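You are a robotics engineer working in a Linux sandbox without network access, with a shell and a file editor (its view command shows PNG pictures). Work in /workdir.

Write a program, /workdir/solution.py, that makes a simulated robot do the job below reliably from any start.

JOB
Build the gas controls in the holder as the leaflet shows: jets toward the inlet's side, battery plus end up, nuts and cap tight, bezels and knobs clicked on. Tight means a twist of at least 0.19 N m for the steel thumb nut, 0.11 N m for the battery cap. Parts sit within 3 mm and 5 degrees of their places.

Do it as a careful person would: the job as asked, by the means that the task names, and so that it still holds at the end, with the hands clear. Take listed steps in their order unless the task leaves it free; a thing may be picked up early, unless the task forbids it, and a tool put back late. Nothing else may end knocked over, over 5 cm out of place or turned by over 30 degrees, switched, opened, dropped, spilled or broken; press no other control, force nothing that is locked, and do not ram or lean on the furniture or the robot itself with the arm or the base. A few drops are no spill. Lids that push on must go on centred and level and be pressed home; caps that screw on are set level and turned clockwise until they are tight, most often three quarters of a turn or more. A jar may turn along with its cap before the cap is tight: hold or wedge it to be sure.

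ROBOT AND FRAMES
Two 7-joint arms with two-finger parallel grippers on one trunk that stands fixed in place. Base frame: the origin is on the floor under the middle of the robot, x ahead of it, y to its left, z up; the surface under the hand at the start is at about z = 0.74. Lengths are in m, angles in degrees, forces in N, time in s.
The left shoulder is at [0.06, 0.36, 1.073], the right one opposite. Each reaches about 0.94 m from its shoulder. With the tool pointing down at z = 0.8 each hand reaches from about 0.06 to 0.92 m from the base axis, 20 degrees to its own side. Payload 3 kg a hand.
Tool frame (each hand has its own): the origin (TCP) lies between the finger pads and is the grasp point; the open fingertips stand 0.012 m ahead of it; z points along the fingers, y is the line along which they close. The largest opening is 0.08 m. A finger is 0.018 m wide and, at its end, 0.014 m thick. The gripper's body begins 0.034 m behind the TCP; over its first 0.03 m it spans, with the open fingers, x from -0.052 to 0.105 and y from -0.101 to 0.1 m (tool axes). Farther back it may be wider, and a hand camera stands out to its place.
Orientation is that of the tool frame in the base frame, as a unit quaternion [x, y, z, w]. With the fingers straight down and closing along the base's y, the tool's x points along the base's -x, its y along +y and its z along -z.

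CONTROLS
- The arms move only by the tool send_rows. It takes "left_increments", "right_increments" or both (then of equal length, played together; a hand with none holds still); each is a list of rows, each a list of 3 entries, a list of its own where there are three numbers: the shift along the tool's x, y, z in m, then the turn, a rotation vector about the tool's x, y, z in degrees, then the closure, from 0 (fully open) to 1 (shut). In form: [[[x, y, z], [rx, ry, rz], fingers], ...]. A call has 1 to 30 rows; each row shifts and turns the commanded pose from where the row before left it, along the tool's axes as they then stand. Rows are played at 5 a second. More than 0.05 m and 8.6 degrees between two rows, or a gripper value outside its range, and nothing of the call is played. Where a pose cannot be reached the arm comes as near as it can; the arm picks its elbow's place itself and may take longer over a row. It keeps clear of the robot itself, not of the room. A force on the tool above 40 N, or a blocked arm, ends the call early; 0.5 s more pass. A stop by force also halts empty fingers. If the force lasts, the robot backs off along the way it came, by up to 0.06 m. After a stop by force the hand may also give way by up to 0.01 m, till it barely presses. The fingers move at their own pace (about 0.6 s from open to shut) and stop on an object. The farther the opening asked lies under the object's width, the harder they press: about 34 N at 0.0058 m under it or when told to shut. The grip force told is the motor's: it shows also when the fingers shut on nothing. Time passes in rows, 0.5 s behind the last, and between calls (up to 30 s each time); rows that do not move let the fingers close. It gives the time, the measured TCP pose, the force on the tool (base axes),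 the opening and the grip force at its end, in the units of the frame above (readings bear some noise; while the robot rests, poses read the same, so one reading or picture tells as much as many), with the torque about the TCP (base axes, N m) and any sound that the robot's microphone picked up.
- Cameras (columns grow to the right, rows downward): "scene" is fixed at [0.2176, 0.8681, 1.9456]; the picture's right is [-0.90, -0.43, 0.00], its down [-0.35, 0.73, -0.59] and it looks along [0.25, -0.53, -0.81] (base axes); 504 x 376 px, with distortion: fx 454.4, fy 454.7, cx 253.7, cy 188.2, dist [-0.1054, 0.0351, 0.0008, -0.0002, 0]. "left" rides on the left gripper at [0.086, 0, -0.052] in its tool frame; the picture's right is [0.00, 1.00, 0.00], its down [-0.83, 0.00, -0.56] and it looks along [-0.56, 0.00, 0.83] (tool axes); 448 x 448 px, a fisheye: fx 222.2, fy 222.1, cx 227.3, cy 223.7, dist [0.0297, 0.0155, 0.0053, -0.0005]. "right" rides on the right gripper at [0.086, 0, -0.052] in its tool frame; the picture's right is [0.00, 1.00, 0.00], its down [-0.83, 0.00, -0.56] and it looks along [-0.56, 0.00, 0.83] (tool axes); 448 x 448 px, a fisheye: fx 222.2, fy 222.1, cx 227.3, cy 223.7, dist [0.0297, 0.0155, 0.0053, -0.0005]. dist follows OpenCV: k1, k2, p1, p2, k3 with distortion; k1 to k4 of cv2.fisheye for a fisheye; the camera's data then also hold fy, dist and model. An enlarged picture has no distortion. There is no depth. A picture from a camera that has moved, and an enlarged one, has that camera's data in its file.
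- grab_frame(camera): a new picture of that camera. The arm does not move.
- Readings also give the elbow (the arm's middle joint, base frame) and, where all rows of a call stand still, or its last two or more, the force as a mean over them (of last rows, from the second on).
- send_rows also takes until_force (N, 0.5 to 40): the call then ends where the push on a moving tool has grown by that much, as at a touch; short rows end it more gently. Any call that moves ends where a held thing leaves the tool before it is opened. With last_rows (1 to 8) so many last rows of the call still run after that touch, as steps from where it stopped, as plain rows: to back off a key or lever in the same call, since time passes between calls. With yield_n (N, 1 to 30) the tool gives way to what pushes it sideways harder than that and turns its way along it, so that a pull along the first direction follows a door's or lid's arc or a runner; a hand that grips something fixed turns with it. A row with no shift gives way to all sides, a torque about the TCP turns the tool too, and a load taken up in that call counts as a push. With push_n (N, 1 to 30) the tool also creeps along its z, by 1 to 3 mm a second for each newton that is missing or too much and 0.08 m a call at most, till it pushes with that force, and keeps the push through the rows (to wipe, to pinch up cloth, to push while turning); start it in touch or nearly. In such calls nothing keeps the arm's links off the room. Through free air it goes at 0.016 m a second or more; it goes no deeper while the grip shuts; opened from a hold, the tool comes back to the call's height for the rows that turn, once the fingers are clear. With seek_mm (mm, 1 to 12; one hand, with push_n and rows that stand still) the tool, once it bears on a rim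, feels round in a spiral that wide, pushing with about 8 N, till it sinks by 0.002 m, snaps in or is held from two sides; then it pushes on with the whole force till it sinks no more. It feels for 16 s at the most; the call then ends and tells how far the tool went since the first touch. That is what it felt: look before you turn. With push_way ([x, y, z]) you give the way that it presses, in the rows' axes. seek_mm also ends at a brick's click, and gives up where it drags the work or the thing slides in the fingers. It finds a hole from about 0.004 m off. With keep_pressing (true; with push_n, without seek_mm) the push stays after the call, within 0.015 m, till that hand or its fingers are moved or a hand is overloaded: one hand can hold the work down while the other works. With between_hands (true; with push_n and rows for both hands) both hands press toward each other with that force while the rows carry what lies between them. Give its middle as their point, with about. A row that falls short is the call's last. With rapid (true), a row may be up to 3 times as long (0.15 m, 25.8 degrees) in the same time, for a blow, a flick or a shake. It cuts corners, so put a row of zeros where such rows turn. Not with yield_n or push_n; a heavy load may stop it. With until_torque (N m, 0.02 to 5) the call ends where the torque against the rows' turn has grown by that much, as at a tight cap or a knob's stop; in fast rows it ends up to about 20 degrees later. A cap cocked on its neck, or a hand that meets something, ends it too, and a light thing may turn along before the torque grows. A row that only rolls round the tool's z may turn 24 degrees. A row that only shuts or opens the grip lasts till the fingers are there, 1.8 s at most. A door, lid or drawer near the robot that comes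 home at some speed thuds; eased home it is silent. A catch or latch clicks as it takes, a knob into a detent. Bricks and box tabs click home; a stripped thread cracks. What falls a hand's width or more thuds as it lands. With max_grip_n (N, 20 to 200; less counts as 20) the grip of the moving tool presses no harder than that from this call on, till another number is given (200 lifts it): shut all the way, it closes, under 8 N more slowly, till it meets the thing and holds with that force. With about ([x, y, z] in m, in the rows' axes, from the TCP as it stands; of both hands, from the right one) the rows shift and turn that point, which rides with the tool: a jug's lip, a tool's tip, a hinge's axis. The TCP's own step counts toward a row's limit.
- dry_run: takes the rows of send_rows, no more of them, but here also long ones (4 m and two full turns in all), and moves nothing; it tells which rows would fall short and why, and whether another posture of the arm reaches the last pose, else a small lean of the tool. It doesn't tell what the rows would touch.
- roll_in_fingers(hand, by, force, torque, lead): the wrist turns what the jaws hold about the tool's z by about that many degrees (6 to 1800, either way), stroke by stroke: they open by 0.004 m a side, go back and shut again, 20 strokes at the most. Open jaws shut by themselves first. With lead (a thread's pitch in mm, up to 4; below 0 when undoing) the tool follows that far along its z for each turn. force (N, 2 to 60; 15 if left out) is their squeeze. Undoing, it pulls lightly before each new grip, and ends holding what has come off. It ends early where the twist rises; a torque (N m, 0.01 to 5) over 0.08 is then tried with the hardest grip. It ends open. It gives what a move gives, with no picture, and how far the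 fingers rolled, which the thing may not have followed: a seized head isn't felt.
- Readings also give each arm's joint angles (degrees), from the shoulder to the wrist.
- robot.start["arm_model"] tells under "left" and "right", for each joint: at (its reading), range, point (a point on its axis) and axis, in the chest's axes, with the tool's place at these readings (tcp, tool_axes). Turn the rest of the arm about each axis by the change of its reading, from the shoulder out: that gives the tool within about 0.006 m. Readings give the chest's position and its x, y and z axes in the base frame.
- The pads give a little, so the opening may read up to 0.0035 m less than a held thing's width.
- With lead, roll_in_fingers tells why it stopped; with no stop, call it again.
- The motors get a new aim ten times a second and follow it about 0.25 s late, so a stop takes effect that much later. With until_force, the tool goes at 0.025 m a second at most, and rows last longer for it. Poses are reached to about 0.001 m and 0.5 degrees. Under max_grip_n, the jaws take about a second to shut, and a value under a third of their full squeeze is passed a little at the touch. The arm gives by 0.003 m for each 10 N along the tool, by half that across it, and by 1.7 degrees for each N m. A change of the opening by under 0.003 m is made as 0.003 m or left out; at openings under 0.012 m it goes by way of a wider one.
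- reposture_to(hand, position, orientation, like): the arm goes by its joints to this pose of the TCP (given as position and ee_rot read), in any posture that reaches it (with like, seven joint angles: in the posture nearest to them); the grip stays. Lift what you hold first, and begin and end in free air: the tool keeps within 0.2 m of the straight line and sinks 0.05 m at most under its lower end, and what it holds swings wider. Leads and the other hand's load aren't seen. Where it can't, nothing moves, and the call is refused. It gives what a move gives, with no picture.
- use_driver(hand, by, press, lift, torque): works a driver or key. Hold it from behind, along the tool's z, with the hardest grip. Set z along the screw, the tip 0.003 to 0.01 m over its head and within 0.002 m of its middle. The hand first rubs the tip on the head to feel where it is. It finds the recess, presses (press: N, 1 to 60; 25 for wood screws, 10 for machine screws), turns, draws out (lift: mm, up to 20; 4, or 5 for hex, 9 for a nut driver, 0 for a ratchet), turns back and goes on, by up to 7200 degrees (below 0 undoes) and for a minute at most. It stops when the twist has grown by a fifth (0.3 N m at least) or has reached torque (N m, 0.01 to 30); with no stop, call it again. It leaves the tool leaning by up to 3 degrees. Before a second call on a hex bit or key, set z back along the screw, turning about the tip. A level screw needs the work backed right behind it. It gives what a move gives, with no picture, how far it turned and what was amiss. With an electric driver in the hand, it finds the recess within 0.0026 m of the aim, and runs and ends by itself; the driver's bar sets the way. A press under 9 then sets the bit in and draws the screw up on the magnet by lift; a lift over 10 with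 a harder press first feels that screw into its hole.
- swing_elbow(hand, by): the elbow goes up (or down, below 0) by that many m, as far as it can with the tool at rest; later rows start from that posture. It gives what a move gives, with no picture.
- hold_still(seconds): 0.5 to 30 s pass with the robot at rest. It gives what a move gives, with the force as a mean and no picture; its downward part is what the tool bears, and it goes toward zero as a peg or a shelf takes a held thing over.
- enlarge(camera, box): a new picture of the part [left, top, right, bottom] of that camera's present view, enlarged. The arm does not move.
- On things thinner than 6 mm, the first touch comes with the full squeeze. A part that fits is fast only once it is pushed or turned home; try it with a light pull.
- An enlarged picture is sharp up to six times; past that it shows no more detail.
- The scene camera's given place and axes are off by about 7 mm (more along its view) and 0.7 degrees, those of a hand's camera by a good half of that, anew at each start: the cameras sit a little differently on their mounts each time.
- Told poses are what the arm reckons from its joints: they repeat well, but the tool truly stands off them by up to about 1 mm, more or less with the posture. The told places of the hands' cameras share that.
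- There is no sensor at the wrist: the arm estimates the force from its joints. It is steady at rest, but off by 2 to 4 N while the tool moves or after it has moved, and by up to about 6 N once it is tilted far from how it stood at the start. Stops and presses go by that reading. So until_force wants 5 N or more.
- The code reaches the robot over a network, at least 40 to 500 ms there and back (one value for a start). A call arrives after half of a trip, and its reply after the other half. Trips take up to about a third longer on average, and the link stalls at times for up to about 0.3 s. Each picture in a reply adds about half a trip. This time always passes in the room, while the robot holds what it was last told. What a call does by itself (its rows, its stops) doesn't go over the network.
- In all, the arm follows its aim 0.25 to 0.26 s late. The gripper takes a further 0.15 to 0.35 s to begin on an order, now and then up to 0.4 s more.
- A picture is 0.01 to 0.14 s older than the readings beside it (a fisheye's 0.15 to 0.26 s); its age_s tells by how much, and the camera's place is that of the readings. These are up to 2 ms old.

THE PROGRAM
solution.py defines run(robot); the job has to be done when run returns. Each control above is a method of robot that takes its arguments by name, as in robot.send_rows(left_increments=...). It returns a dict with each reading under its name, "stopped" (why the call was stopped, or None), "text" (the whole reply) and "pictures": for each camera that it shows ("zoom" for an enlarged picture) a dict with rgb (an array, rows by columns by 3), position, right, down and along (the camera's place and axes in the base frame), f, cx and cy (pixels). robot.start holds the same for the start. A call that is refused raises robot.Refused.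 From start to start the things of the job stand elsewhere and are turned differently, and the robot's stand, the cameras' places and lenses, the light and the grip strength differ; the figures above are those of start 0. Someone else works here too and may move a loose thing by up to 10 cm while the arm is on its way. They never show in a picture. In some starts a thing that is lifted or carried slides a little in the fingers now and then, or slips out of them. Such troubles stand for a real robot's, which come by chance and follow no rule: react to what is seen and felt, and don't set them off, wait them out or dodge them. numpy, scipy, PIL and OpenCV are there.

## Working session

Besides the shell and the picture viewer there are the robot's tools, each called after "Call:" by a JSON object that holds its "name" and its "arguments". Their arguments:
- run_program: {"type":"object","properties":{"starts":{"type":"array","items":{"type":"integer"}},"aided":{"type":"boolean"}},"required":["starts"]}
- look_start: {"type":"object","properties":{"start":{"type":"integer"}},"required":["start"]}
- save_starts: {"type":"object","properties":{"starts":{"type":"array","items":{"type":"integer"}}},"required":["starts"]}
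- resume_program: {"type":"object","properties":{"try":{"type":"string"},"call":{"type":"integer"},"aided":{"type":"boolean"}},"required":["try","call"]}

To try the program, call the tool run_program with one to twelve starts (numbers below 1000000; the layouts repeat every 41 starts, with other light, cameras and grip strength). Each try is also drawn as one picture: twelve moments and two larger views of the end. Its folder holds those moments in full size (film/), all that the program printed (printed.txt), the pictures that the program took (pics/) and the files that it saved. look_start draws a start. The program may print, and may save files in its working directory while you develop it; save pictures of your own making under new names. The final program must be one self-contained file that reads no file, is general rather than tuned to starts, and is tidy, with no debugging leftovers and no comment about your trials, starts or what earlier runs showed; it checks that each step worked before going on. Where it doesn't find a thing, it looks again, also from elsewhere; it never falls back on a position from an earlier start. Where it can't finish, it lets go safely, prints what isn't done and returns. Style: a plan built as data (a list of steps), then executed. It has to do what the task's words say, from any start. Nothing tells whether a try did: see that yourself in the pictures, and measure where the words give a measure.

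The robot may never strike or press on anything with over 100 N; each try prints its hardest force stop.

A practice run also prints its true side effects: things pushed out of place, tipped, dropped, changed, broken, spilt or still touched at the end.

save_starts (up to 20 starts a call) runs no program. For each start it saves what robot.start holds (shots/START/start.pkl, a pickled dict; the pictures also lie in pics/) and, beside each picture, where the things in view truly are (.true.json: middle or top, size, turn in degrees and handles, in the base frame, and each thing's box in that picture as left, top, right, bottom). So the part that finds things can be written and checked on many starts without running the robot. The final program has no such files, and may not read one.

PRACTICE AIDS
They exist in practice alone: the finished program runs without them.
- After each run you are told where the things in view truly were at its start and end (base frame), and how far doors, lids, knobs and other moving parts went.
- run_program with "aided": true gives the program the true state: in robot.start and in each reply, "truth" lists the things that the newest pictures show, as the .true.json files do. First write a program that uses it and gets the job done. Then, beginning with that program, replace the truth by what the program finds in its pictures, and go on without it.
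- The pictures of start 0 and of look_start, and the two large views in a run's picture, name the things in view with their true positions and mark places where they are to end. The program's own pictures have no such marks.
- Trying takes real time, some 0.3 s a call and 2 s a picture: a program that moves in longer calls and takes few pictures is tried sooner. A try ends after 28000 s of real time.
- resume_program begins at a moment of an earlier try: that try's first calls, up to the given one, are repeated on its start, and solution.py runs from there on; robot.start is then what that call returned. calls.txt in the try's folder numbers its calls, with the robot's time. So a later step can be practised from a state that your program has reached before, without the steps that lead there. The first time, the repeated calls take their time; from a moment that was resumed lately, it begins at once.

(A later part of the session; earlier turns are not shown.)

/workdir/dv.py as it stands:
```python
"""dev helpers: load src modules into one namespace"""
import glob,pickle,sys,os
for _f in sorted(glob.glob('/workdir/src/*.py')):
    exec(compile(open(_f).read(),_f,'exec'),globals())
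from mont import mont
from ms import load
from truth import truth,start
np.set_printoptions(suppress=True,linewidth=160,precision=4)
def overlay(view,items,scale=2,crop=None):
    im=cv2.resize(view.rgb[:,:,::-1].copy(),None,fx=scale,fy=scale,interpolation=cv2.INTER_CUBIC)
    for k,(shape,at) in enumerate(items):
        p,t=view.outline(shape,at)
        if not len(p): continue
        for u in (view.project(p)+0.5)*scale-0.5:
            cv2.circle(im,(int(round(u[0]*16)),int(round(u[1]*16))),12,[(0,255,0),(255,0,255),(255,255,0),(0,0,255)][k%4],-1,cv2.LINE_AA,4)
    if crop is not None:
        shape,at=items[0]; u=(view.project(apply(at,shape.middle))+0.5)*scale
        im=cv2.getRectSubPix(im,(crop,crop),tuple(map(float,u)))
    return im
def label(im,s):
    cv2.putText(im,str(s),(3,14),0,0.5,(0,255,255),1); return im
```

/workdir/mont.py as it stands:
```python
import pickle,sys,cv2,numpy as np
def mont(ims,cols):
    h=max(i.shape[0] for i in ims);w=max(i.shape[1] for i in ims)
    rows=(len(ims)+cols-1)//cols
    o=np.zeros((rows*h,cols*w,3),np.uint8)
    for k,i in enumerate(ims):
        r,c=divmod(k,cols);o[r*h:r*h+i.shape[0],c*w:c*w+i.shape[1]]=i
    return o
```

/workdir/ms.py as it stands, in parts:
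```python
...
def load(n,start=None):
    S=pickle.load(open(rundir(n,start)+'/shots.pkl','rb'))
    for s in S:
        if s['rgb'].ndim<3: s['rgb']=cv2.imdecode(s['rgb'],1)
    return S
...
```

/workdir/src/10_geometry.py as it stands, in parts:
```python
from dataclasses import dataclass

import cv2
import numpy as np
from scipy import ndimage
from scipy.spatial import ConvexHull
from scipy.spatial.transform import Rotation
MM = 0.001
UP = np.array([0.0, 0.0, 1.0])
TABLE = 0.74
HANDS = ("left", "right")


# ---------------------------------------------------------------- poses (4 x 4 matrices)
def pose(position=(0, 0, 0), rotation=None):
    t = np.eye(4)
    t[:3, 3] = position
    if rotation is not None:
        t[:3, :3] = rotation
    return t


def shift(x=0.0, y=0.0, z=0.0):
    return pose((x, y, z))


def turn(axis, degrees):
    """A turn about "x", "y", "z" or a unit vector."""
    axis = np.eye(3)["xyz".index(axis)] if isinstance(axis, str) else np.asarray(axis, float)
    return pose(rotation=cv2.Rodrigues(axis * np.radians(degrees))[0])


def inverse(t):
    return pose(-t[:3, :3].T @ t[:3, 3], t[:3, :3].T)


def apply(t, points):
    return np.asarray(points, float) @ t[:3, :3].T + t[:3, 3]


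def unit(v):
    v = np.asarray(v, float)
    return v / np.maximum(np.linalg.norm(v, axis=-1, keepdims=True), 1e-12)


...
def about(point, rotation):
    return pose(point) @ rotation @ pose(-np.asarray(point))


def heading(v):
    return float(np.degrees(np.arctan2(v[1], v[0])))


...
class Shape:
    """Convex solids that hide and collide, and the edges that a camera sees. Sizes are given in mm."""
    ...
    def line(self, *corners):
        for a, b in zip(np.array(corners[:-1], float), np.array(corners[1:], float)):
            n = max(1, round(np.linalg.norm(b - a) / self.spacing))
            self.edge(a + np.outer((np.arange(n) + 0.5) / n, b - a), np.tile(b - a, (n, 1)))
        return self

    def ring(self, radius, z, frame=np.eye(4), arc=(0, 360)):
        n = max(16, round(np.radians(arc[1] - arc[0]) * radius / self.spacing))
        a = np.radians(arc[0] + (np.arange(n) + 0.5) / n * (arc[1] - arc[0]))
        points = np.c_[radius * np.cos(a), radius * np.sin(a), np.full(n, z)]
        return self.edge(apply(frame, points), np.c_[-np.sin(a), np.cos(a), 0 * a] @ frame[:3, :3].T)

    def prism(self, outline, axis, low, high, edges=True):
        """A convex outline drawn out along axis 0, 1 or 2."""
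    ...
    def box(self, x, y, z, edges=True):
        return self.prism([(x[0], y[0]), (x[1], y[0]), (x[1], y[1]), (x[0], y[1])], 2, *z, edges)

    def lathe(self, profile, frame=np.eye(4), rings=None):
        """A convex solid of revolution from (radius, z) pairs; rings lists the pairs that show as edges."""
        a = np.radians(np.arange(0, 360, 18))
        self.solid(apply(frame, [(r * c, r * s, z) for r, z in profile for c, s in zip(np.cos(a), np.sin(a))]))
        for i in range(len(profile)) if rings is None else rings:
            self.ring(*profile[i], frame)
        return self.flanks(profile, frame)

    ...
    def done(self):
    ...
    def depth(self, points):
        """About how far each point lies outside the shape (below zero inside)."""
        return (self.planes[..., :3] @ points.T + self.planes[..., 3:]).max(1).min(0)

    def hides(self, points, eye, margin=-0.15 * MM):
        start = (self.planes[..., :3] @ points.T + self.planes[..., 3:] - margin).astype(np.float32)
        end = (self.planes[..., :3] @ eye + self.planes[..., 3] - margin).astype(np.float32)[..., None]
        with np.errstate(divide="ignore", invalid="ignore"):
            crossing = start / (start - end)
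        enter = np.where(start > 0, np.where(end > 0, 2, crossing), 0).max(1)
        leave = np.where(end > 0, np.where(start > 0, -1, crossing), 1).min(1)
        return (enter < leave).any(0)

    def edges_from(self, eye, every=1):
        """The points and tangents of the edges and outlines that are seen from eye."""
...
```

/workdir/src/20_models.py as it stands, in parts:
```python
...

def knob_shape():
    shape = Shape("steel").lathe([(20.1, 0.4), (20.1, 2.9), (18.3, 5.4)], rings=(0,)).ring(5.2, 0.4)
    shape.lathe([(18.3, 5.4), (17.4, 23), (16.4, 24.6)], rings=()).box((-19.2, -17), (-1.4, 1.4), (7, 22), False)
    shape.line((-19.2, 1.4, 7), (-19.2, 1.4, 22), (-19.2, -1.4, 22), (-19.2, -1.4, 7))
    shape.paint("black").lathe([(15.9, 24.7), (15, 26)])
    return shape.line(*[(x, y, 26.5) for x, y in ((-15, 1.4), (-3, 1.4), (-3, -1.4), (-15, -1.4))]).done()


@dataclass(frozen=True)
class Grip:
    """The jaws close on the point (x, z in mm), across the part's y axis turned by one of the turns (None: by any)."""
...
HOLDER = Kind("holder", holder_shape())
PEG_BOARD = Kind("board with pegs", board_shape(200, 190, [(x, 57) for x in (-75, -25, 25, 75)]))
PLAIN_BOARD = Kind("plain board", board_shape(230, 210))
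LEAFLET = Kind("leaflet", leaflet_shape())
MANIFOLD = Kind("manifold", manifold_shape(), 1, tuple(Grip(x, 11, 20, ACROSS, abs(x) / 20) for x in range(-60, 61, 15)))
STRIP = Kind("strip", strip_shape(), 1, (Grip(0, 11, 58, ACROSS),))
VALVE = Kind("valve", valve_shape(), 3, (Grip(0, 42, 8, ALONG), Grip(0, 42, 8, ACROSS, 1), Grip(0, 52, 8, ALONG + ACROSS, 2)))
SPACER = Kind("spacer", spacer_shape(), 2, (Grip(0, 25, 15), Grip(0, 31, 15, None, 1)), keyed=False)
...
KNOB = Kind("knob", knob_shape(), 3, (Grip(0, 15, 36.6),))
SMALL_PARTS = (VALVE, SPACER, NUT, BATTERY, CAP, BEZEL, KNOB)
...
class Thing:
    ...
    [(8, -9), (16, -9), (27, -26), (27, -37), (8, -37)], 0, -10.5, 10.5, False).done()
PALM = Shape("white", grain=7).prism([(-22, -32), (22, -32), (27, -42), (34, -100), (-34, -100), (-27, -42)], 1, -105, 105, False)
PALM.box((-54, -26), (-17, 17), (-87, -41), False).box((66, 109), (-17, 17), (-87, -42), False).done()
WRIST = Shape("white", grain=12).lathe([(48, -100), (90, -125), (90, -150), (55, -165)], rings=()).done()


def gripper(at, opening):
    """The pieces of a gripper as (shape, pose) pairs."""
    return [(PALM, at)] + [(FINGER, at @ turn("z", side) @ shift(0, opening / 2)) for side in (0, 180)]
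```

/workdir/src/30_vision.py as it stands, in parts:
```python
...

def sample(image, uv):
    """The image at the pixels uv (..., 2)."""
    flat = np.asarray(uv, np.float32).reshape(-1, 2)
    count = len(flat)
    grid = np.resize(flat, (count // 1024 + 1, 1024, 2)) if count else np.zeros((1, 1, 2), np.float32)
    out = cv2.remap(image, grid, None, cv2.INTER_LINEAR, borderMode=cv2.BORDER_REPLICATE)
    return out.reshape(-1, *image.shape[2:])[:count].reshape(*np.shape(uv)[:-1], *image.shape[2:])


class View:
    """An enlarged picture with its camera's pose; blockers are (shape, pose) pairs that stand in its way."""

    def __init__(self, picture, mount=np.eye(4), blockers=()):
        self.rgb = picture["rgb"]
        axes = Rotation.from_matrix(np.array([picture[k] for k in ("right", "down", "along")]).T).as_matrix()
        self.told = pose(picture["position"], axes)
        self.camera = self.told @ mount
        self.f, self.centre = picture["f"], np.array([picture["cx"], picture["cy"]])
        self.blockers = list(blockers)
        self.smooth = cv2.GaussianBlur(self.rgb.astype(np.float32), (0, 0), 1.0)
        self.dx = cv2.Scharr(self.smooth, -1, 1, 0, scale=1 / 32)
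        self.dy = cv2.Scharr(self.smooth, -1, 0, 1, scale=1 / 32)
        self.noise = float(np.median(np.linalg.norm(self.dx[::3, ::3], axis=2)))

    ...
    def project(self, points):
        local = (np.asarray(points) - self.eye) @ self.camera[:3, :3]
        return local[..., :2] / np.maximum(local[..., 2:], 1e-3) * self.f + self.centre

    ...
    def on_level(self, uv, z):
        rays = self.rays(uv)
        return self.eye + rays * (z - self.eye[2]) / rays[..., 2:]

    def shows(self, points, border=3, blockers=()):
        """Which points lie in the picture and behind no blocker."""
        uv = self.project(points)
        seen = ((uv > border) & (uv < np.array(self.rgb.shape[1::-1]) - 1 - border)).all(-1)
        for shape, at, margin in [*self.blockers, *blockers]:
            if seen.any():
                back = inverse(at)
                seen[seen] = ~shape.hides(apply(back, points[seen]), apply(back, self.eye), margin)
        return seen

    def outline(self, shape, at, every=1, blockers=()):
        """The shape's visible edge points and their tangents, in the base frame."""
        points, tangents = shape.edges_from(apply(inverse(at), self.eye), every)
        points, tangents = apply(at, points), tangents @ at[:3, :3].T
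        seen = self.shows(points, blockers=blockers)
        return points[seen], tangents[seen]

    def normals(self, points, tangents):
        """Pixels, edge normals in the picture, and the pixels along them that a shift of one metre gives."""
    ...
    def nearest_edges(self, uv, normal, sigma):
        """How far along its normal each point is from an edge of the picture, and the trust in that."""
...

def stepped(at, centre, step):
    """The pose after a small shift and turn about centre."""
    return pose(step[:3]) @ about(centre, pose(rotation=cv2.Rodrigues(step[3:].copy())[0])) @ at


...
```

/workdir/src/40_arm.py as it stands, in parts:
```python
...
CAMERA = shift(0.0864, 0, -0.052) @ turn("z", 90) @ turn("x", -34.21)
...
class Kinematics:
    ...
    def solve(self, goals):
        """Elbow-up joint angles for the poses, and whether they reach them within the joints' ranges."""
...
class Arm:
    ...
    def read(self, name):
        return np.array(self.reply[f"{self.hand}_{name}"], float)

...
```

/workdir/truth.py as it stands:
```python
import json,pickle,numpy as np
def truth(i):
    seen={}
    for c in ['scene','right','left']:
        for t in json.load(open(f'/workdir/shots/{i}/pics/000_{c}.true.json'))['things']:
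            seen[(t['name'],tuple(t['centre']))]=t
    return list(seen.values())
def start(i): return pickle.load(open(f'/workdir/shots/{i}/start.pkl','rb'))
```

View /workdir/v/a.png

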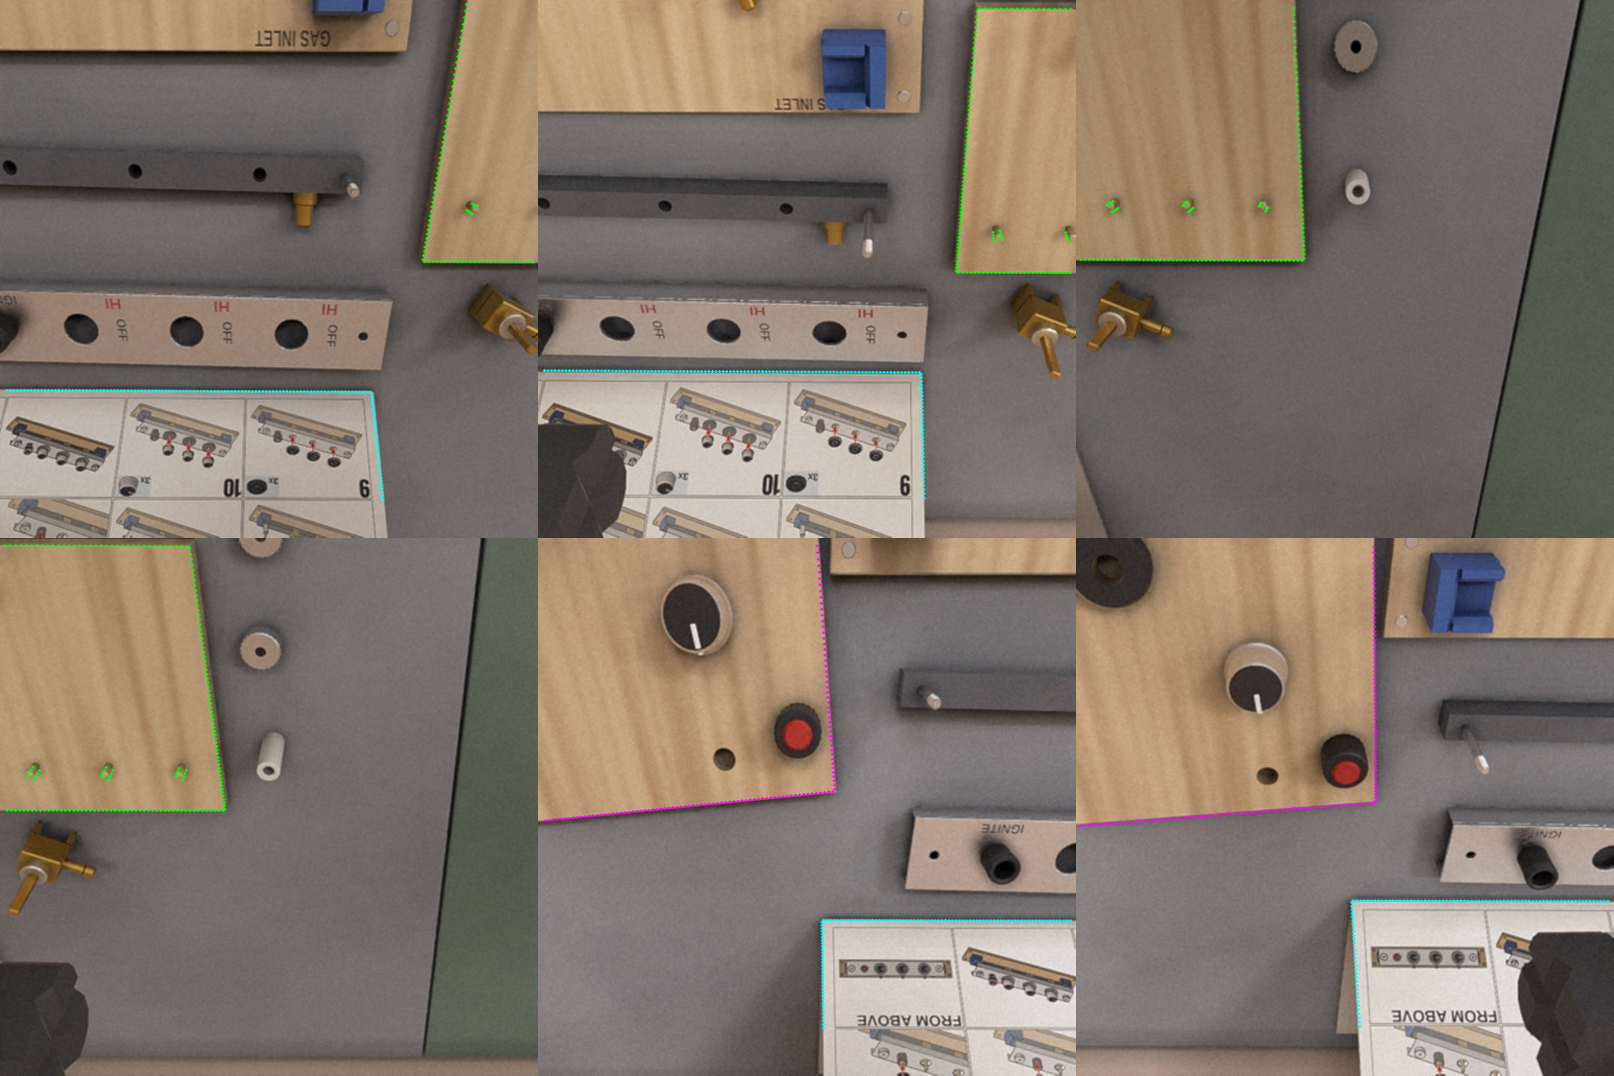

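```bash
cd /workdir && python3 - <<'EOF'
s=open('src/30_vision.py').read()
a=s[:s.index('def stepped(')]
a=a.replace('''    """An enlarged picture with its camera's pose; blockers are (shape, pose) pairs that stand in its way."""

    def __init__(self, picture, mount=np.eye(4), blockers=()):
''','''    """An enlarged picture with its camera's pose, the table's colour in it, and the (shape, pose) pairs that block it."""

    def __init__(self, picture, mount=np.eye(4), grey=(110, 110, 110), blockers=()):
''').replace("self.blockers = list(blockers)","self.grey, self.blockers = np.array(grey), list(blockers)")
a=a.replace('''    def shows(self, points, border=3, blockers=()):
        """Which points lie in the picture and behind no blocker."""
        uv = self.project(points)
        seen = ((uv > border) & (uv < np.array(self.rgb.shape[1::-1]) - 1 - border)).all(-1)
        for shape, at, margin in [*self.blockers, *blockers]:
            if seen.any():
                back = inverse(at)
                seen[seen] = ~shape.hides(apply(back, points[seen]), apply(back, self.eye), margin)
        return seen
''','''    def shows(self, points, blockers=()):
        """Which points lie in the picture, and behind none of its own blockers and none of the things given."""
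        uv = self.project(points)
        seen = ((uv > 3) & (uv < np.array(self.rgb.shape[1::-1]) - 4)).all(-1)
        for shape, at, margin in [(*b, 0.7 * MM) for b in self.blockers] + [(t.shape, t.at, -0.5 * MM) for t in blockers]:
            if seen.any():
                back = inverse(at)
                seen[seen] = ~shape.hides(apply(back, points[seen]), apply(back, self.eye), margin)
        return seen

    def has_paint(self, uv, paint):
        colour = sample(self.smooth, uv) / self.grey
        warmth = (colour[..., 0] - colour[..., 2]) / (colour[..., 0] + colour[..., 2] + 0.05)
        (dim, bright), (cold, warm) = PAINTS[paint]
        return (colour.mean(-1) > dim) & (colour.mean(-1) < bright) & (warmth > cold) & (warmth < warm)

    @cached_property
    def edges(self):
        """The picture's edge pixels, their tangents, and their steepness."""
        xx, xy, yy = (self.dx ** 2).sum(2), (self.dx * self.dy).sum(2), (self.dy ** 2).sum(2)
        steepness = np.sqrt((xx + yy) / 2 + np.hypot((xx - yy) / 2, xy))
        v, u = np.nonzero(steepness > 1.5 * self.noise + 0.7)
        angle = np.arctan2(2 * xy[v, u], xx[v, u] - yy[v, u]) / 2
        uv, normal, here = np.c_[u, v], np.c_[np.cos(angle), np.sin(angle)], steepness[v, u]
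        peak = (here > sample(steepness, uv + normal)) & (here >= sample(steepness, uv - normal))
        return uv[peak], normal[peak] @ [[0, 1], [-1, 0]], here[peak] - 1.5 * self.noise
''')
a=a.replace("seen = self.shows(points, blockers=blockers)","seen = self.shows(points, blockers)")
a=a.replace('''def sample(image''','''# Ranges of brightness and of warmth, both against the table's grey.
PAINTS = {"black": ((0, 0.68), (-0.2, 0.3)), "dark": ((0, 0.95), (-0.2, 0.2)), "steel": ((0.45, 9), (-0.2, 0.42)),
          "white": ((0.95, 9), (-0.15, 0.2)), "wood": ((0.5, 9), (0.11, 0.45)), "brass": ((0, 9), (0.4, 1)),
          "copper": ((0, 9), (0.25, 1)), "red": ((0, 9), (0.35, 1)), "teal": ((0, 9), (-1, -0.06)),
          "blue": ((0.15, 9), (-1, -0.25))}


def sample(image''')
a=a.rstrip()+'''

    def misfit(self, points, tangents, width):
        """For edge points: the way in which the picture can move each, how far it would (m), and the trust in that."""
        uv, normal, slope = self.normals(points, tangents)
        scale = np.median(np.linalg.norm(slope, axis=1))
        offset, weight = self.nearest_edges(uv, normal, max(width * MM * scale, 1.0))
        return slope / scale, offset / scale, weight


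def nudge(step):
    """A small shift and turn, given as six numbers."""
    return pose(step[:3], cv2.Rodrigues(np.array(step[3:], float))[0])


def fit(shape, at, views, widths, free=EVERY_WAY, blockers=(), axes=np.eye(3), every=1):
    """Move a shape till its edges lie on those of the pictures; widths tells how far to look (mm), stage by stage.

    free lists the shifts (0 to 2) and turns (3 to 5) that may change, along the given axes.
    Gives the pose, and the share of the edges that were found.
    """
    free, support = list(free), 0.0
    damping = np.array([1.0] * 3 + [min(shape.radius, 0.015) ** 2] * 3)[free] * 0.002
    for width in widths:
        back = inverse(at)
        outlines = [(view, *view.outline(shape, at, every * (1 + (width > 1)), blockers)) for view in views]
        outlines = [(view, apply(back, p), t @ back[:3, :3].T) for view, p, t in outlines if len(p)]
        if not outlines:
            return at, 0.0
        for _ in range(3):
            centre = apply(at, shape.middle)
            points = [apply(at, p) for _, p, _ in outlines]
            misfits = [view.misfit(p, t @ at[:3, :3].T, width) for p, (view, _, t) in zip(points, outlines)]
            ways, offsets, weights = map(np.concatenate, zip(*misfits))
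            rows = np.c_[ways @ axes, np.cross(np.vstack(points) - centre, ways) @ axes][:, free]
            step = np.zeros(6)
            step[free] = np.linalg.solve(rows.T * weights @ rows + np.diag(damping * (weights.sum() + 1)),
                                         rows.T * weights @ offsets)
            at = about(centre, nudge([*axes @ step[:3], *axes @ step[3:]])) @ at
            support = float(weights.mean())
    return at, support


def fit_mount(shape, at, views):
    """How a camera sits on its mount, from pictures of a level, fixed shape. Gives that, the pose and the support."""
    mount, support = np.eye(4), 0.0
    for width in np.repeat((4, 3, 2, 1.5, 1, 0.7, 0.5, 0.35, 0.25), 3):
        rows, offsets, weights = [], [], []
        for view in views:
            view.camera = view.told @ mount
            points, tangents = view.outline(shape, at)
            if len(points):
                ways, offset, weight = view.misfit(points, tangents, width)
                axes = view.camera[:3, :3]
                rows.append(np.c_[ways, np.cross(points - at[:3, 3], ways)[:, 2],
                                  -ways @ axes, -np.cross(points - view.eye, ways) @ axes])
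                offsets.append(offset)
                weights.append(weight)
        if not rows:
            break
        rows, offsets, weights = np.vstack(rows), np.concatenate(offsets), np.concatenate(weights)
        damping = np.diag([1, 1, 1, 0.01, 1, 1, 1, 0.04, 0.04, 0.04])
        step = np.linalg.solve(rows.T * weights @ rows + damping, rows.T * weights @ offsets)
        at = about(at[:3, 3], nudge([*step[:3], 0, 0, step[3]])) @ at
        mount, support = mount @ nudge(step[4:]), float(weights.mean())
    return mount, at, support


def likeness(shape, at, views, blockers=()):
    """How well the pictures' colours agree with the shape's paints, from 0 to 1."""
    paints, agree = [], []
    for view in views:
        eye, chosen = apply(inverse(at), view.eye), np.arange(0, len(shape.skin), 2)
        chosen = chosen[~shape.hides(shape.skin[chosen] + 0.4 * MM * unit(eye - shape.skin[chosen]), eye, 0)]
        chosen = chosen[view.shows(apply(at, shape.skin[chosen]), blockers)]
        for paint in np.unique(shape.paints[chosen]):
            points = shape.skin[chosen[shape.paints[chosen] == paint]]
            paints += [paint] * len(points)
            agree += list(view.has_paint(view.project(apply(at, points)), paint))
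    paints, agree = np.array(paints), np.array(agree)
    shares = [(agree[paints == paint].mean(), min((paints == paint).sum(), 30)) for paint in np.unique(paints)]
    return float(np.average([s for s, _ in shares], weights=[n for _, n in shares])) if shares else 0.0
'''
open('src/30_vision.py','w').write(a)
s=open('src/10_geometry.py').read()
s=s.replace('from dataclasses import dataclass\n','from dataclasses import dataclass\nfrom functools import cached_property\n')
s=s.replace('HANDS = ("left", "right")\n','HANDS = ("left", "right")\nEVERY_WAY, ON_LEVEL, SHIFTS = (0, 1, 2, 3, 4, 5), (0, 1, 5), (0, 1, 2)\n')
s=s.replace('''    def hides(self, points, eye, margin=-0.15 * MM):
''','''    def hides(self, points, eye, margin=-0.15 * MM):
        """Which points can't be seen from eye, if the shape is larger by margin."""
        ahead = points - eye
        along = np.clip(ahead @ (self.middle - eye) / (ahead ** 2).sum(1), 0, 1)
        if np.linalg.norm(eye + along[:, None] * ahead - self.middle, axis=1).min(initial=9) > self.radius + margin:
            return np.zeros(len(points), bool)
''')
s=s.replace('from scipy import ndimage\n','from numpy.lib.stride_tricks import sliding_window_view\nfrom scipy import ndimage\n')
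open('src/10_geometry.py','w').write(s)
EOF
cat > src/35_search.py <<'EOF'


# ---------------------------------------------------------------- finding things whose pose isn't known

DIRECTIONS = 8


def edge_cells(points, tangents, centre, cell):
    """The direction, row and column of level edges in a grid whose cell (0, 0) lies at centre."""
    direction = np.round(np.arctan2(tangents[:, 1], tangents[:, 0]) / np.pi * DIRECTIONS).astype(int) % DIRECTIONS
    return direction, *np.round((points[:, :2] - centre[:2]) / cell).astype(int).T


def edge_grid(views, centre, cell, half):
    """For each direction, how near the cells of a level grid round centre are to such an edge of the pictures."""
    grid = np.zeros((DIRECTIONS, 2 * half + 1, 2 * half + 1), np.float32)
    for view in views:
        uv, tangents, steepness = view.edges
        points = view.on_level(uv, centre[2])
        direction, i, j = edge_cells(points, view.on_level(uv + tangents, centre[2]) - points, centre, cell)
        inside = (np.abs(i) <= half) & (np.abs(j) <= half)
        np.maximum.at(grid, (direction[inside], i[inside] + half, j[inside] + half), (steepness / (steepness + 3))[inside])
    grid = np.maximum(grid, 0.7 * np.maximum(np.roll(grid, 1, 0), np.roll(grid, -1, 0)))
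    grid = np.maximum(grid, 0.8 * ndimage.maximum_filter(grid, (1, 3, 3)))
    return grid - ndimage.gaussian_filter(grid.mean(0), 2)


def correlate(grid, cells, reach):
    """How well edge cells lie on the grid's edges, summed, for each shift by up to reach cells."""
    direction, i, j = cells
    windows = sliding_window_view(grid, (2 * reach + 1, 2 * reach + 1), axis=(1, 2))
    half = windows.shape[1] // 2
    inside = (np.abs(i) <= half) & (np.abs(j) <= half)
    return windows[direction[inside], i[inside] + half, j[inside] + half].sum(0)


@dataclass
class Match:
    thing: Thing
    support: float = 0.0
    likeness: float = 0.0
    length: float = 0.0

    @property
    def good(self):
        return self.support > 0.36 and self.likeness > 0.55

    @property
    def score(self):
        return (self.support - 0.2) * self.likeness * self.length ** 0.25


def judge(kind, at, views, blockers, widths, free=EVERY_WAY):
    """Fit a kind from a guess, and tell how well it explains the pictures."""
    at, support = fit(kind.shape, at, views, widths, free, blockers, every=2)
    if kind is KNOB:
        spins = [at @ turn("z", spin) for spin in range(0, 360, 8)]
        at = max(spins, key=lambda spun: found_length(POINTER, spun, views, 0.6, [Thing(kind, spun), *blockers]))
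        at, support = fit(kind.shape, at, views, (0.8, widths[-1]), free, blockers, every=2)
    length = kind.shape.spacing * sum(len(view.outline(kind.shape, at, 1, blockers)[0]) for view in views)
    return Match(Thing(kind, at), support, likeness(kind.shape, at, views, blockers), length)


def found_length(shape, at, views, width, blockers):
    outlines = [(view, *view.outline(shape, at, 1, blockers)) for view in views]
    return sum((view.misfit(p, t, width)[2] - 0.2).sum() for view, p, t in outlines if len(p))


def find_flat(kind, level, guess, reach, turns, views, blockers):
    """Look for a large thing on the table by the edges of its face at level, near a guess and turned from it."""
    shape, cell = kind.shape, 3 * MM
    face = np.flatnonzero(np.abs(shape.points[:, 2] - level) < 2 * MM)
    face = face[::max(1, len(face) // 120)]
    centre, reach = guess[:3, 3] + level * UP, int(reach / cell)
    grid = edge_grid(views, centre, cell, reach + int(np.linalg.norm(shape.points[face], axis=1).max() / cell) + 2)
    guesses = []
    for at in [guess @ turn("z", by) for by in turns]:
        scores = correlate(grid, edge_cells(apply(at, shape.points[face]), shape.tangents[face] @ at[:3, :3].T, centre, cell), reach)
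        for i, j in peaks(scores, 3, 4):
            guesses.append((scores[i, j], shift((i - reach) * cell, (j - reach) * cell) @ at))
    guesses = [at for _, at in sorted(guesses, key=lambda g: -g[0])[:40]]
    guesses = sorted(guesses, key=lambda at: -likeness(shape, at, views))[:3] + guesses[:3]
    return max((judge(kind, at, views, blockers, (4, 2, 1), ON_LEVEL) for at in guesses), key=lambda match: match.score)


def peaks(scores, count, apart):
    """The places of the highest scores that lie apart."""
    scores, places = scores.copy(), []
    for _ in range(count):
        i, j = np.unravel_index(scores.argmax(), scores.shape)
        places.append((i, j))
        scores[max(i - apart, 0):i + apart + 1, max(j - apart, 0):j + apart + 1] = -np.inf
    return places


def attitudes(kind):
    """The ways in which a small part may be lying."""
    if kind is VALVE:
        rests = [np.eye(4), turn("y", 90), turn("y", -90), turn("x", 90), turn("x", -41)]
        return [turn("z", spin) @ rest for rest in rests for spin in range(0, 360, 15)]
    tilts = np.arange(0, 91 if kind is SPACER else 181, 22.5)
    return [turn("z", spin) @ turn("y", tilt) for tilt in tilts
            for spin in np.linspace(0, 360, max(1, round(16 * np.sin(np.radians(tilt)))), endpoint=False)]


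def identify(spot, kinds, views, things):
    """Which of the kinds lies at a spot that the first view shows, and how. Gives the best match."""
    cell, reach = 1.3 * MM, 24
    grids = [edge_grid([view], spot, cell, reach + 60) for view in views]
    things = [t for t in things if t.shape.depth(apply(inverse(t.at), spot[None]))[0] < 0.09]
    column = spot + np.outer(np.arange(0, 0.12, 3 * MM), UP)
    top = max([np.flatnonzero(t.shape.depth(apply(inverse(t.at), column)) < 0.02).max(initial=0) for t in things], default=0)
    rises = np.arange(0, max(top, 1) * 3 * MM + MM, 3 * MM)
    slants = [(view.eye - spot)[:2] / (view.eye - spot)[2] for view in views]
    matches = []
    for kind in kinds:
        guesses = []
        for attitude in attitudes(kind):
            at = pose(spot - apply(attitude, kind.shape.middle)) @ attitude
            at[2, 3] += TABLE - apply(at, kind.shape.corners)[:, 2].min()
            scores, count = 0.0, 1
            for view, grid, slant in zip(views, grids, slants):
                points, tangents = kind.shape.edges_from(apply(inverse(at), view.eye), 3)
                level = view.on_level(view.project(apply(at, points)), spot[2])
                onward = view.on_level(view.project(apply(at, points + 0.1 * MM * tangents)), spot[2])
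                seen = correlate(grid, edge_cells(level, onward - level, spot, cell), reach)
                scores = scores + np.array([np.roll(seen, np.round(rise * (slant - slants[0]) / cell).astype(int), (0, 1))
                                            for rise in rises])
                count += len(points)
            k, i, j = np.unravel_index(scores.argmax(), scores.shape)
            by = (np.array([i, j]) - reach) * cell + rises[k] * slants[0]
            guesses.append((scores.max() / count, shift(*by, rises[k]) @ at))
        guesses = [at for _, at in sorted(guesses, key=lambda g: -g[0])[:12]]
        rough = [at for at in guesses if likeness(kind.shape, at, views, things) > 0.45][:5]
        rough = sorted((fit(kind.shape, at, views, (2, 1.2, 0.6), blockers=things, every=2) for at in rough), key=lambda f: -f[1])
        matches += [judge(kind, at, views, things, (0.6, 0.35)) for at, _ in rough[:2]]
    return max(matches, key=lambda match: match.score, default=None)


def unexplained(view, things, holder):
    """The spots on the holder's table where the view has edges that belong to none of the things."""
    per_metre = view.f / (view.eye[2] - TABLE)
    known = np.zeros(view.rgb.shape[:2], np.uint8)
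    for shape, at in [(t.shape, t.at) for t in things] + view.blockers:
        for corners, _ in shape.solids:
            if (apply(inverse(view.camera) @ at, corners)[:, 2] > 0.01).all():
                hull = cv2.convexHull(np.clip(view.project(apply(at, corners)), -9999, 9999).astype(np.int32))
                is_board = np.ptp(corners[:, 0]) > 0.15 and shape.paints[0] == "wood"
                cv2.drawContours(known, [hull], 0, 1, 1 if is_board else -1)
        for u, v in view.project(view.outline(shape, at)[0]).astype(int):
            known[v, u] = 1
    uv, _, steepness = view.edges
    steep = steepness > 0.02 * sample(view.smooth, uv).mean(1) + 1.5
    local = apply(inverse(holder), view.on_level(uv, TABLE + 0.012))
    on_table = (np.abs(local[:, 0]) < 0.585) & (local[:, 1] > -0.32) & (local[:, 1] < 0.42)
    uv = uv[steep & on_table & (ndimage.distance_transform_edt(known == 0)[uv[:, 1], uv[:, 0]] > 4 * MM * per_metre)]
    density = np.zeros(known.shape, np.float32)
    density[uv[:, 1], uv[:, 0]] = per_metre * MM
    density = cv2.GaussianBlur(density, (0, 0), 0.011 * per_metre, borderType=cv2.BORDER_CONSTANT)
    places = [(j, i) for i, j in peaks(density, 12, int(0.025 * per_metre)) if density[i, j] > 0.025]
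    return [view.on_level(place, TABLE + 0.012) for place in places if density[place[::-1]] >= density[
        max(place[1] - 2, 0):place[1] + 3, max(place[0] - 2, 0):place[0] + 3].max()]
EOF
python3 - <<'EOF'
s=open('/workdir/src/20_models.py').read()
old=s[s.index('def knob_shape():'):s.index('@dataclass(frozen=True)\nclass Grip')]
new='''def with_pointer(shape):
    """The knob's rib and the white line on its top."""
    shape.box((-19.2, -17), (-1.4, 1.4), (7, 22), False)
    shape.line((-19.2, 1.4, 7), (-19.2, 1.4, 22), (-19.2, -1.4, 22), (-19.2, -1.4, 7))
    return shape.line(*[(x, y, 26.5) for x, y in ((-15, 1.4), (-3, 1.4), (-3, -1.4), (-15, -1.4))])


def knob_shape():
    shape = Shape("steel").lathe([(20.1, 0.4), (20.1, 2.9), (18.3, 5.4)], rings=(0,)).ring(5.2, 0.4)
    with_pointer(shape.lathe([(18.3, 5.4), (17.4, 23), (16.4, 24.6)], rings=()))
    return shape.paint("black").lathe([(15.9, 24.7), (15, 26)]).done()


POINTER = with_pointer(Shape("steel")).done()


'''
open('/workdir/src/20_models.py','w').write(s.replace(old,new))
EOF
cat > dev/t2.py <<'EOF'
import time
from dv import *
run=sys.argv[1]; S=load(run); n=int(run.split(':')[1])
H={0:pose((0.6391,0.088,0.74)),5:pose((0.639,-0.013,0.74))}[n]@turn('z',-90)
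M={};G={}
for h in HANDS:
    t0=time.time(); M[h],at,s=fit_mount(HOLDER.shape,H,[View(s) for s in S if s['hand']==h and s['tag']=='seat']); print(h,M[h][:3,3]*1000,at[:3,3],heading(at[:3,0]),s,time.time()-t0)
    G[h]=np.median(np.vstack([s['rgb'].reshape(-1,3) for s in S if s['hand']==h and s['tag'].startswith('tile')]),0); print(G[h])
H=at
def mk(s):
    v=View(s,M[s['hand']],G[s['hand']]); v.blockers=gripper(v.told@inverse(CAMERA),0.08); return v
V=[mk(s) for s in S if s['tag'].startswith('tile') and s['tag'].endswith('0')]
things=[Thing(HOLDER,H)]
for k,lev,g,reach,turns in ((PEG_BOARD,14,shift(-0.335,0.065),0.08,range(-14,15,2)),(PLAIN_BOARD,14,shift(0.335,0.05),0.08,range(-14,15,2)),(LEAFLET,0,shift(0,0.28),0.08,range(-10,11,1)),
     (STRIP,20,shift(0,0.05),0.27,range(0,360,2)),(MANIFOLD,20,shift(0,0),0.27,range(0,360,2))):
    t0=time.time(); m=find_flat(k,lev*MM,H@g,reach,turns,V,things); things.append(m.thing)
    print(k.name,(inverse(H)@m.thing.at)[:3,3],'%.1f sup %.2f like %.2f t %.1f'%(heading(m.thing.at[:3,0]),m.support,m.likeness,time.time()-t0))
ims=[]
for v in V:
    im=v.rgb[:,:,::-1].copy()
    uv,_,st=v.edges; k=st>0.02*sample(v.smooth,uv).mean(1)+1.5; im[uv[k,1],uv[k,0]]=(255,255,0)
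    for p in unexplained(v,things,H): cv2.circle(im,tuple(v.project(p).astype(int).tolist()),12,(0,0,255),2)
    ims.append(im)
cv2.imwrite('v/a.png',mont(ims,4))
Z=[s for s in S if s['tag'].startswith('part')]; ims=[]
for s in Z:
    if s['tag'].endswith('0'):
        pair=[mk(z) for z in Z if z['P']==s['P'] and z['hand']==s['hand']][:2]
        t0=time.time(); P=np.array(s['P']); spot=pair[0].on_level(pair[0].project(P+[0.006,-0.005,0]),0.752)
        m=identify(spot,SMALL_PARTS,pair,things)
        print(s['tag'],'->',m.thing.kind.name,(m.thing.middle-P).round(4)*1000,'tilt %.0f yaw %.0f sup %.2f like %.2f score %.2f t %.1f'%(m.thing.tilt,heading(m.thing.at[:3,0]),m.support,m.likeness,m.score,time.time()-t0))
EOF
./py dev/t2.py 7:0 > v/o0.txt & ./py dev/t2.py 7:5; wait; cat v/o0.txt
```

```text
left [ 0.0839  2.0851 -6.5036] [ 0.6402 -0.0129  0.7392] -89.86649934183022 0.5592977806641526 1.4888510704040527
[125. 116. 104.]
right [ 0.235  -0.0636  2.4569] [ 0.6394 -0.0119  0.7396] -90.09070124132124 0.45376628825520204 1.4389169216156006
[99. 88. 82.]
board with pegs [-0.332  0.065  0.   ] -90.1 sup 0.00 like 0.00 t 0.7
plain board [0.335 0.047 0.   ] -82.1 sup 0.00 like 0.00 t 0.3
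leaflet [-0.033   0.2739  0.    ] -91.1 sup 0.00 like 0.00 t 0.3
strip [-0.0002  0.185   0.    ] -90.1 sup 0.00 like 0.00 t 2.2
manifold [-0.0092  0.102   0.    ] -90.1 sup 0.00 like 0.00 t 3.6
left [ 2.1231 -1.1998 -1.9083] [0.6385 0.0873 0.7395] -90.21961828945464 0.5403264316717573 1.476980447769165
[114. 107. 104.]
right [ 0.1033  3.1893 -0.2168] [0.6394 0.0865 0.7393] -90.01689800829527 0.516193719170907 1.434516191482544
[132. 125. 122.]
board with pegs [-0.335  0.065  0.   ] -90.0 sup 0.00 like 0.00 t 0.7
plain board [0.323 0.068 0.   ] -84.0 sup 0.00 like 0.00 t 0.2
leaflet [-0.009  0.277  0.   ] -90.0 sup 0.00 like 0.00 t 0.3
strip [-0.039  0.212  0.   ] -92.0 sup 0.00 like 0.00 t 2.1
manifold [-0.0451  0.252   0.    ] -92.0 sup 0.00 like 0.00 t 3.1Traceback (most recent call last):
  File "/workdir/dev/t2.py", line 31, in <module>
    print(s['tag'],'->',m.thing.kind.name,(m.thing.middle-P).round(4)*1000,'tilt %.0f yaw %.0f sup %.2f like %.2f score %.2f t %.1f'%(m.thing.tilt,heading(m.thing.at[:3,0]),m.support,m.likeness,m.score,time.time()-t0))
                        ^^^^^^^
AttributeError: 'NoneType' object has no attribute 'thing'
Traceback (most recent call last):
  File "/workdir/dev/t2.py", line 31, in <module>
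    print(s['tag'],'->',m.thing.kind.name,(m.thing.middle-P).round(4)*1000,'tilt %.0f yaw %.0f sup %.2f like %.2f score %.2f t %.1f'%(m.thing.tilt,heading(m.thing.at[:3,0]),m.support,m.likeness,m.score,time.time()-t0))
                        ^^^^^^^
AttributeError: 'NoneType' object has no attribute 'thing'
```

```bash
cd /workdir && python3 - <<'EOF'
s=open('/workdir/src/20_models.py').read()
old=s[s.index('PALM = Shape'):s.index('def gripper(')]
new='''PALM = Shape("white", grain=7).prism(
    [(-22, -32), (22, -32), (27, -42), (34, -100), (-34, -100), (-27, -42)], 1, -105, 105, False).done()
WRIST = Shape("black", grain=6).box((-54, -26), (-17, 17), (-87, -41), False).box((66, 109), (-17, 17), (-87, -42), False)
WRIST.lathe([(48, -100), (85, -125), (85, -150)], rings=()).done()


'''
s=s.replace(old,new).replace('"""The pieces of a gripper as (shape, pose) pairs."""','"""The pieces of a gripper that its camera sees, as (shape, pose) pairs."""')
open('/workdir/src/20_models.py','w').write(s)
EOF
./py dev/t2.py 7:0 > v/o0.txt & ./py dev/t2.py 7:5 | tail -n +5; wait; tail -n +5 v/o0.txt
```

```text
board with pegs [-0.3337  0.0648  0.    ] -89.9 sup 0.82 like 0.50 t 1.1
plain board [0.371  0.0502 0.    ] -82.6 sup 0.44 like 0.89 t 0.6
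leaflet [-0.0357  0.2753  0.    ] -91.5 sup 0.86 like 0.96 t 0.5
strip [0.0009 0.1863 0.    ] -90.2 sup 0.55 like 0.96 t 2.6
manifold [-0.0094  0.1012  0.    ] -90.5 sup 0.51 like 0.87 t 4.5
part gas valve 0 -> valve [ 0.6 -0.7  0.6] tilt 90 yaw 41 sup 0.55 like 0.63 score 1.40 t 3.7
part gas valve 0 -> valve [22.9  8.  -1. ] tilt 1 yaw -70 sup 0.46 like 0.44 score 0.68 t 4.0
part white spacer 0 -> spacer [-0.1  0.   1.5] tilt 1 yaw 6 sup 0.71 like 0.65 score 1.43 t 4.1
part steel thumb nut 0 -> nut [ 1.3 -0.8  0.9] tilt 88 yaw -71 sup 0.55 like 0.97 score 1.53 t 4.8
part white spacer 0 -> spacer [0.6 0.2 1.3] tilt 1 yaw -1 sup 0.81 like 0.86 score 2.24 t 4.2
part gas valve 0 -> valve [ 0.4 -0.3 -1.3] tilt 0 yaw -3 sup 0.64 like 0.50 score 1.23 t 4.2
part steel thumb nut 0 -> nut [ 0.5 -0.1  0.8] tilt 2 yaw -169 sup 0.61 like 1.00 score 1.60 t 4.5
part black bezel 0 -> bezel [0.6 0.2 1.7] tilt 17 yaw -121 sup 0.47 like 0.96 score 1.29 t 5.0
part black bezel 0 -> bezel [-1.1  0.9  3.8] tilt 0 yaw -1 sup 0.48 like 0.97 score 1.33 t 5.4
part black bezel 0 -> bezel [ 1.4  0.7 -0.6] tilt 21 yaw -6 sup 0.57 like 0.93 score 1.65 t 6.4
part small silver knob 0 -> knob [1.3 0.3 0.6] tilt 2 yaw 25 sup 0.56 like 0.73 score 1.31 t 6.1
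part teal battery 0 -> battery [0.7 0.7 0.7] tilt 0 yaw 0 sup 0.62 like 0.63 score 1.11 t 5.5
part small silver knob 0 -> knob [0.4 0.6 0.2] tilt 35 yaw -156 sup 0.64 like 0.80 score 1.75 t 5.9
part small silver knob 0 -> knob [0.7 0.7 0.4] tilt 1 yaw -95 sup 0.67 like 0.66 score 1.58 t 6.0
board with pegs [-0.3364  0.0647  0.    ] -89.8 sup 0.77 like 0.33 t 1.1
plain board [0.3011 0.0669 0.    ] -84.4 sup 0.44 like 0.89 t 0.5
leaflet [-0.0053  0.2784  0.    ] -90.1 sup 0.83 like 0.85 t 0.5
strip [-0.0381  0.2117  0.    ] -91.5 sup 0.56 like 0.96 t 2.6
manifold [-0.0357  0.2542  0.    ] 89.2 sup 0.37 like 0.87 t 3.9
part gas valve 0 -> valve [ 0.2  0.2 -1.4] tilt 0 yaw -75 sup 0.47 like 0.55 score 0.87 t 3.3
part gas valve 0 -> valve [ 0.4 -0.4 -1.6] tilt 0 yaw -159 sup 0.61 like 0.58 score 1.38 t 3.9
part white spacer 0 -> spacer [ 0.3 -0.4 -1.1] tilt 0 yaw 1 sup 0.64 like 0.92 score 1.75 t 4.5
part steel thumb nut 0 -> nut [0.4 0.3 0.6] tilt 3 yaw 55 sup 0.61 like 1.00 score 1.64 t 4.2
part gas valve 0 -> valve [ 0.3 -0.3 -0.9] tilt 1 yaw -26 sup 0.49 like 0.55 score 0.97 t 4.4
part white spacer 0 -> spacer [-0.2  0.5  1.3] tilt 1 yaw 2 sup 0.65 like 0.78 score 1.44 t 4.4
part steel thumb nut 0 -> nut [-0.1  0.4  1.2] tilt 1 yaw 176 sup 0.55 like 1.00 score 1.36 t 4.5
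part teal battery 0 -> battery [ 0.6 -0.   0.9] tilt 1 yaw -0 sup 0.71 like 0.50 score 1.08 t 3.4
part black bezel 0 -> bezel [ 0.1 -0.3  0.8] tilt 22 yaw -3 sup 0.58 like 0.95 score 1.74 t 2.9
part black bezel 0 -> bezel [ 0.7 -0.6  0.7] tilt 1 yaw -1 sup 0.59 like 0.85 score 1.61 t 3.3
part black bezel 0 -> bezel [ 0.7 -0.2  1.1] tilt 15 yaw -71 sup 0.59 like 0.96 score 1.82 t 4.7
part small silver knob 0 -> knob [-0.4 -0.1  2.3] tilt 1 yaw -171 sup 0.68 like 0.73 score 1.76 t 3.6
part small silver knob 0 -> knob [ 1.  -0.3  1.6] tilt 3 yaw -76 sup 0.60 like 0.68 score 1.40 t 3.2
part small silver knob 0 -> knob [ 0.5 -1.1  2.3] tilt 22 yaw 169 sup 0.64 like 0.72 score 1.59 t 3.3
```

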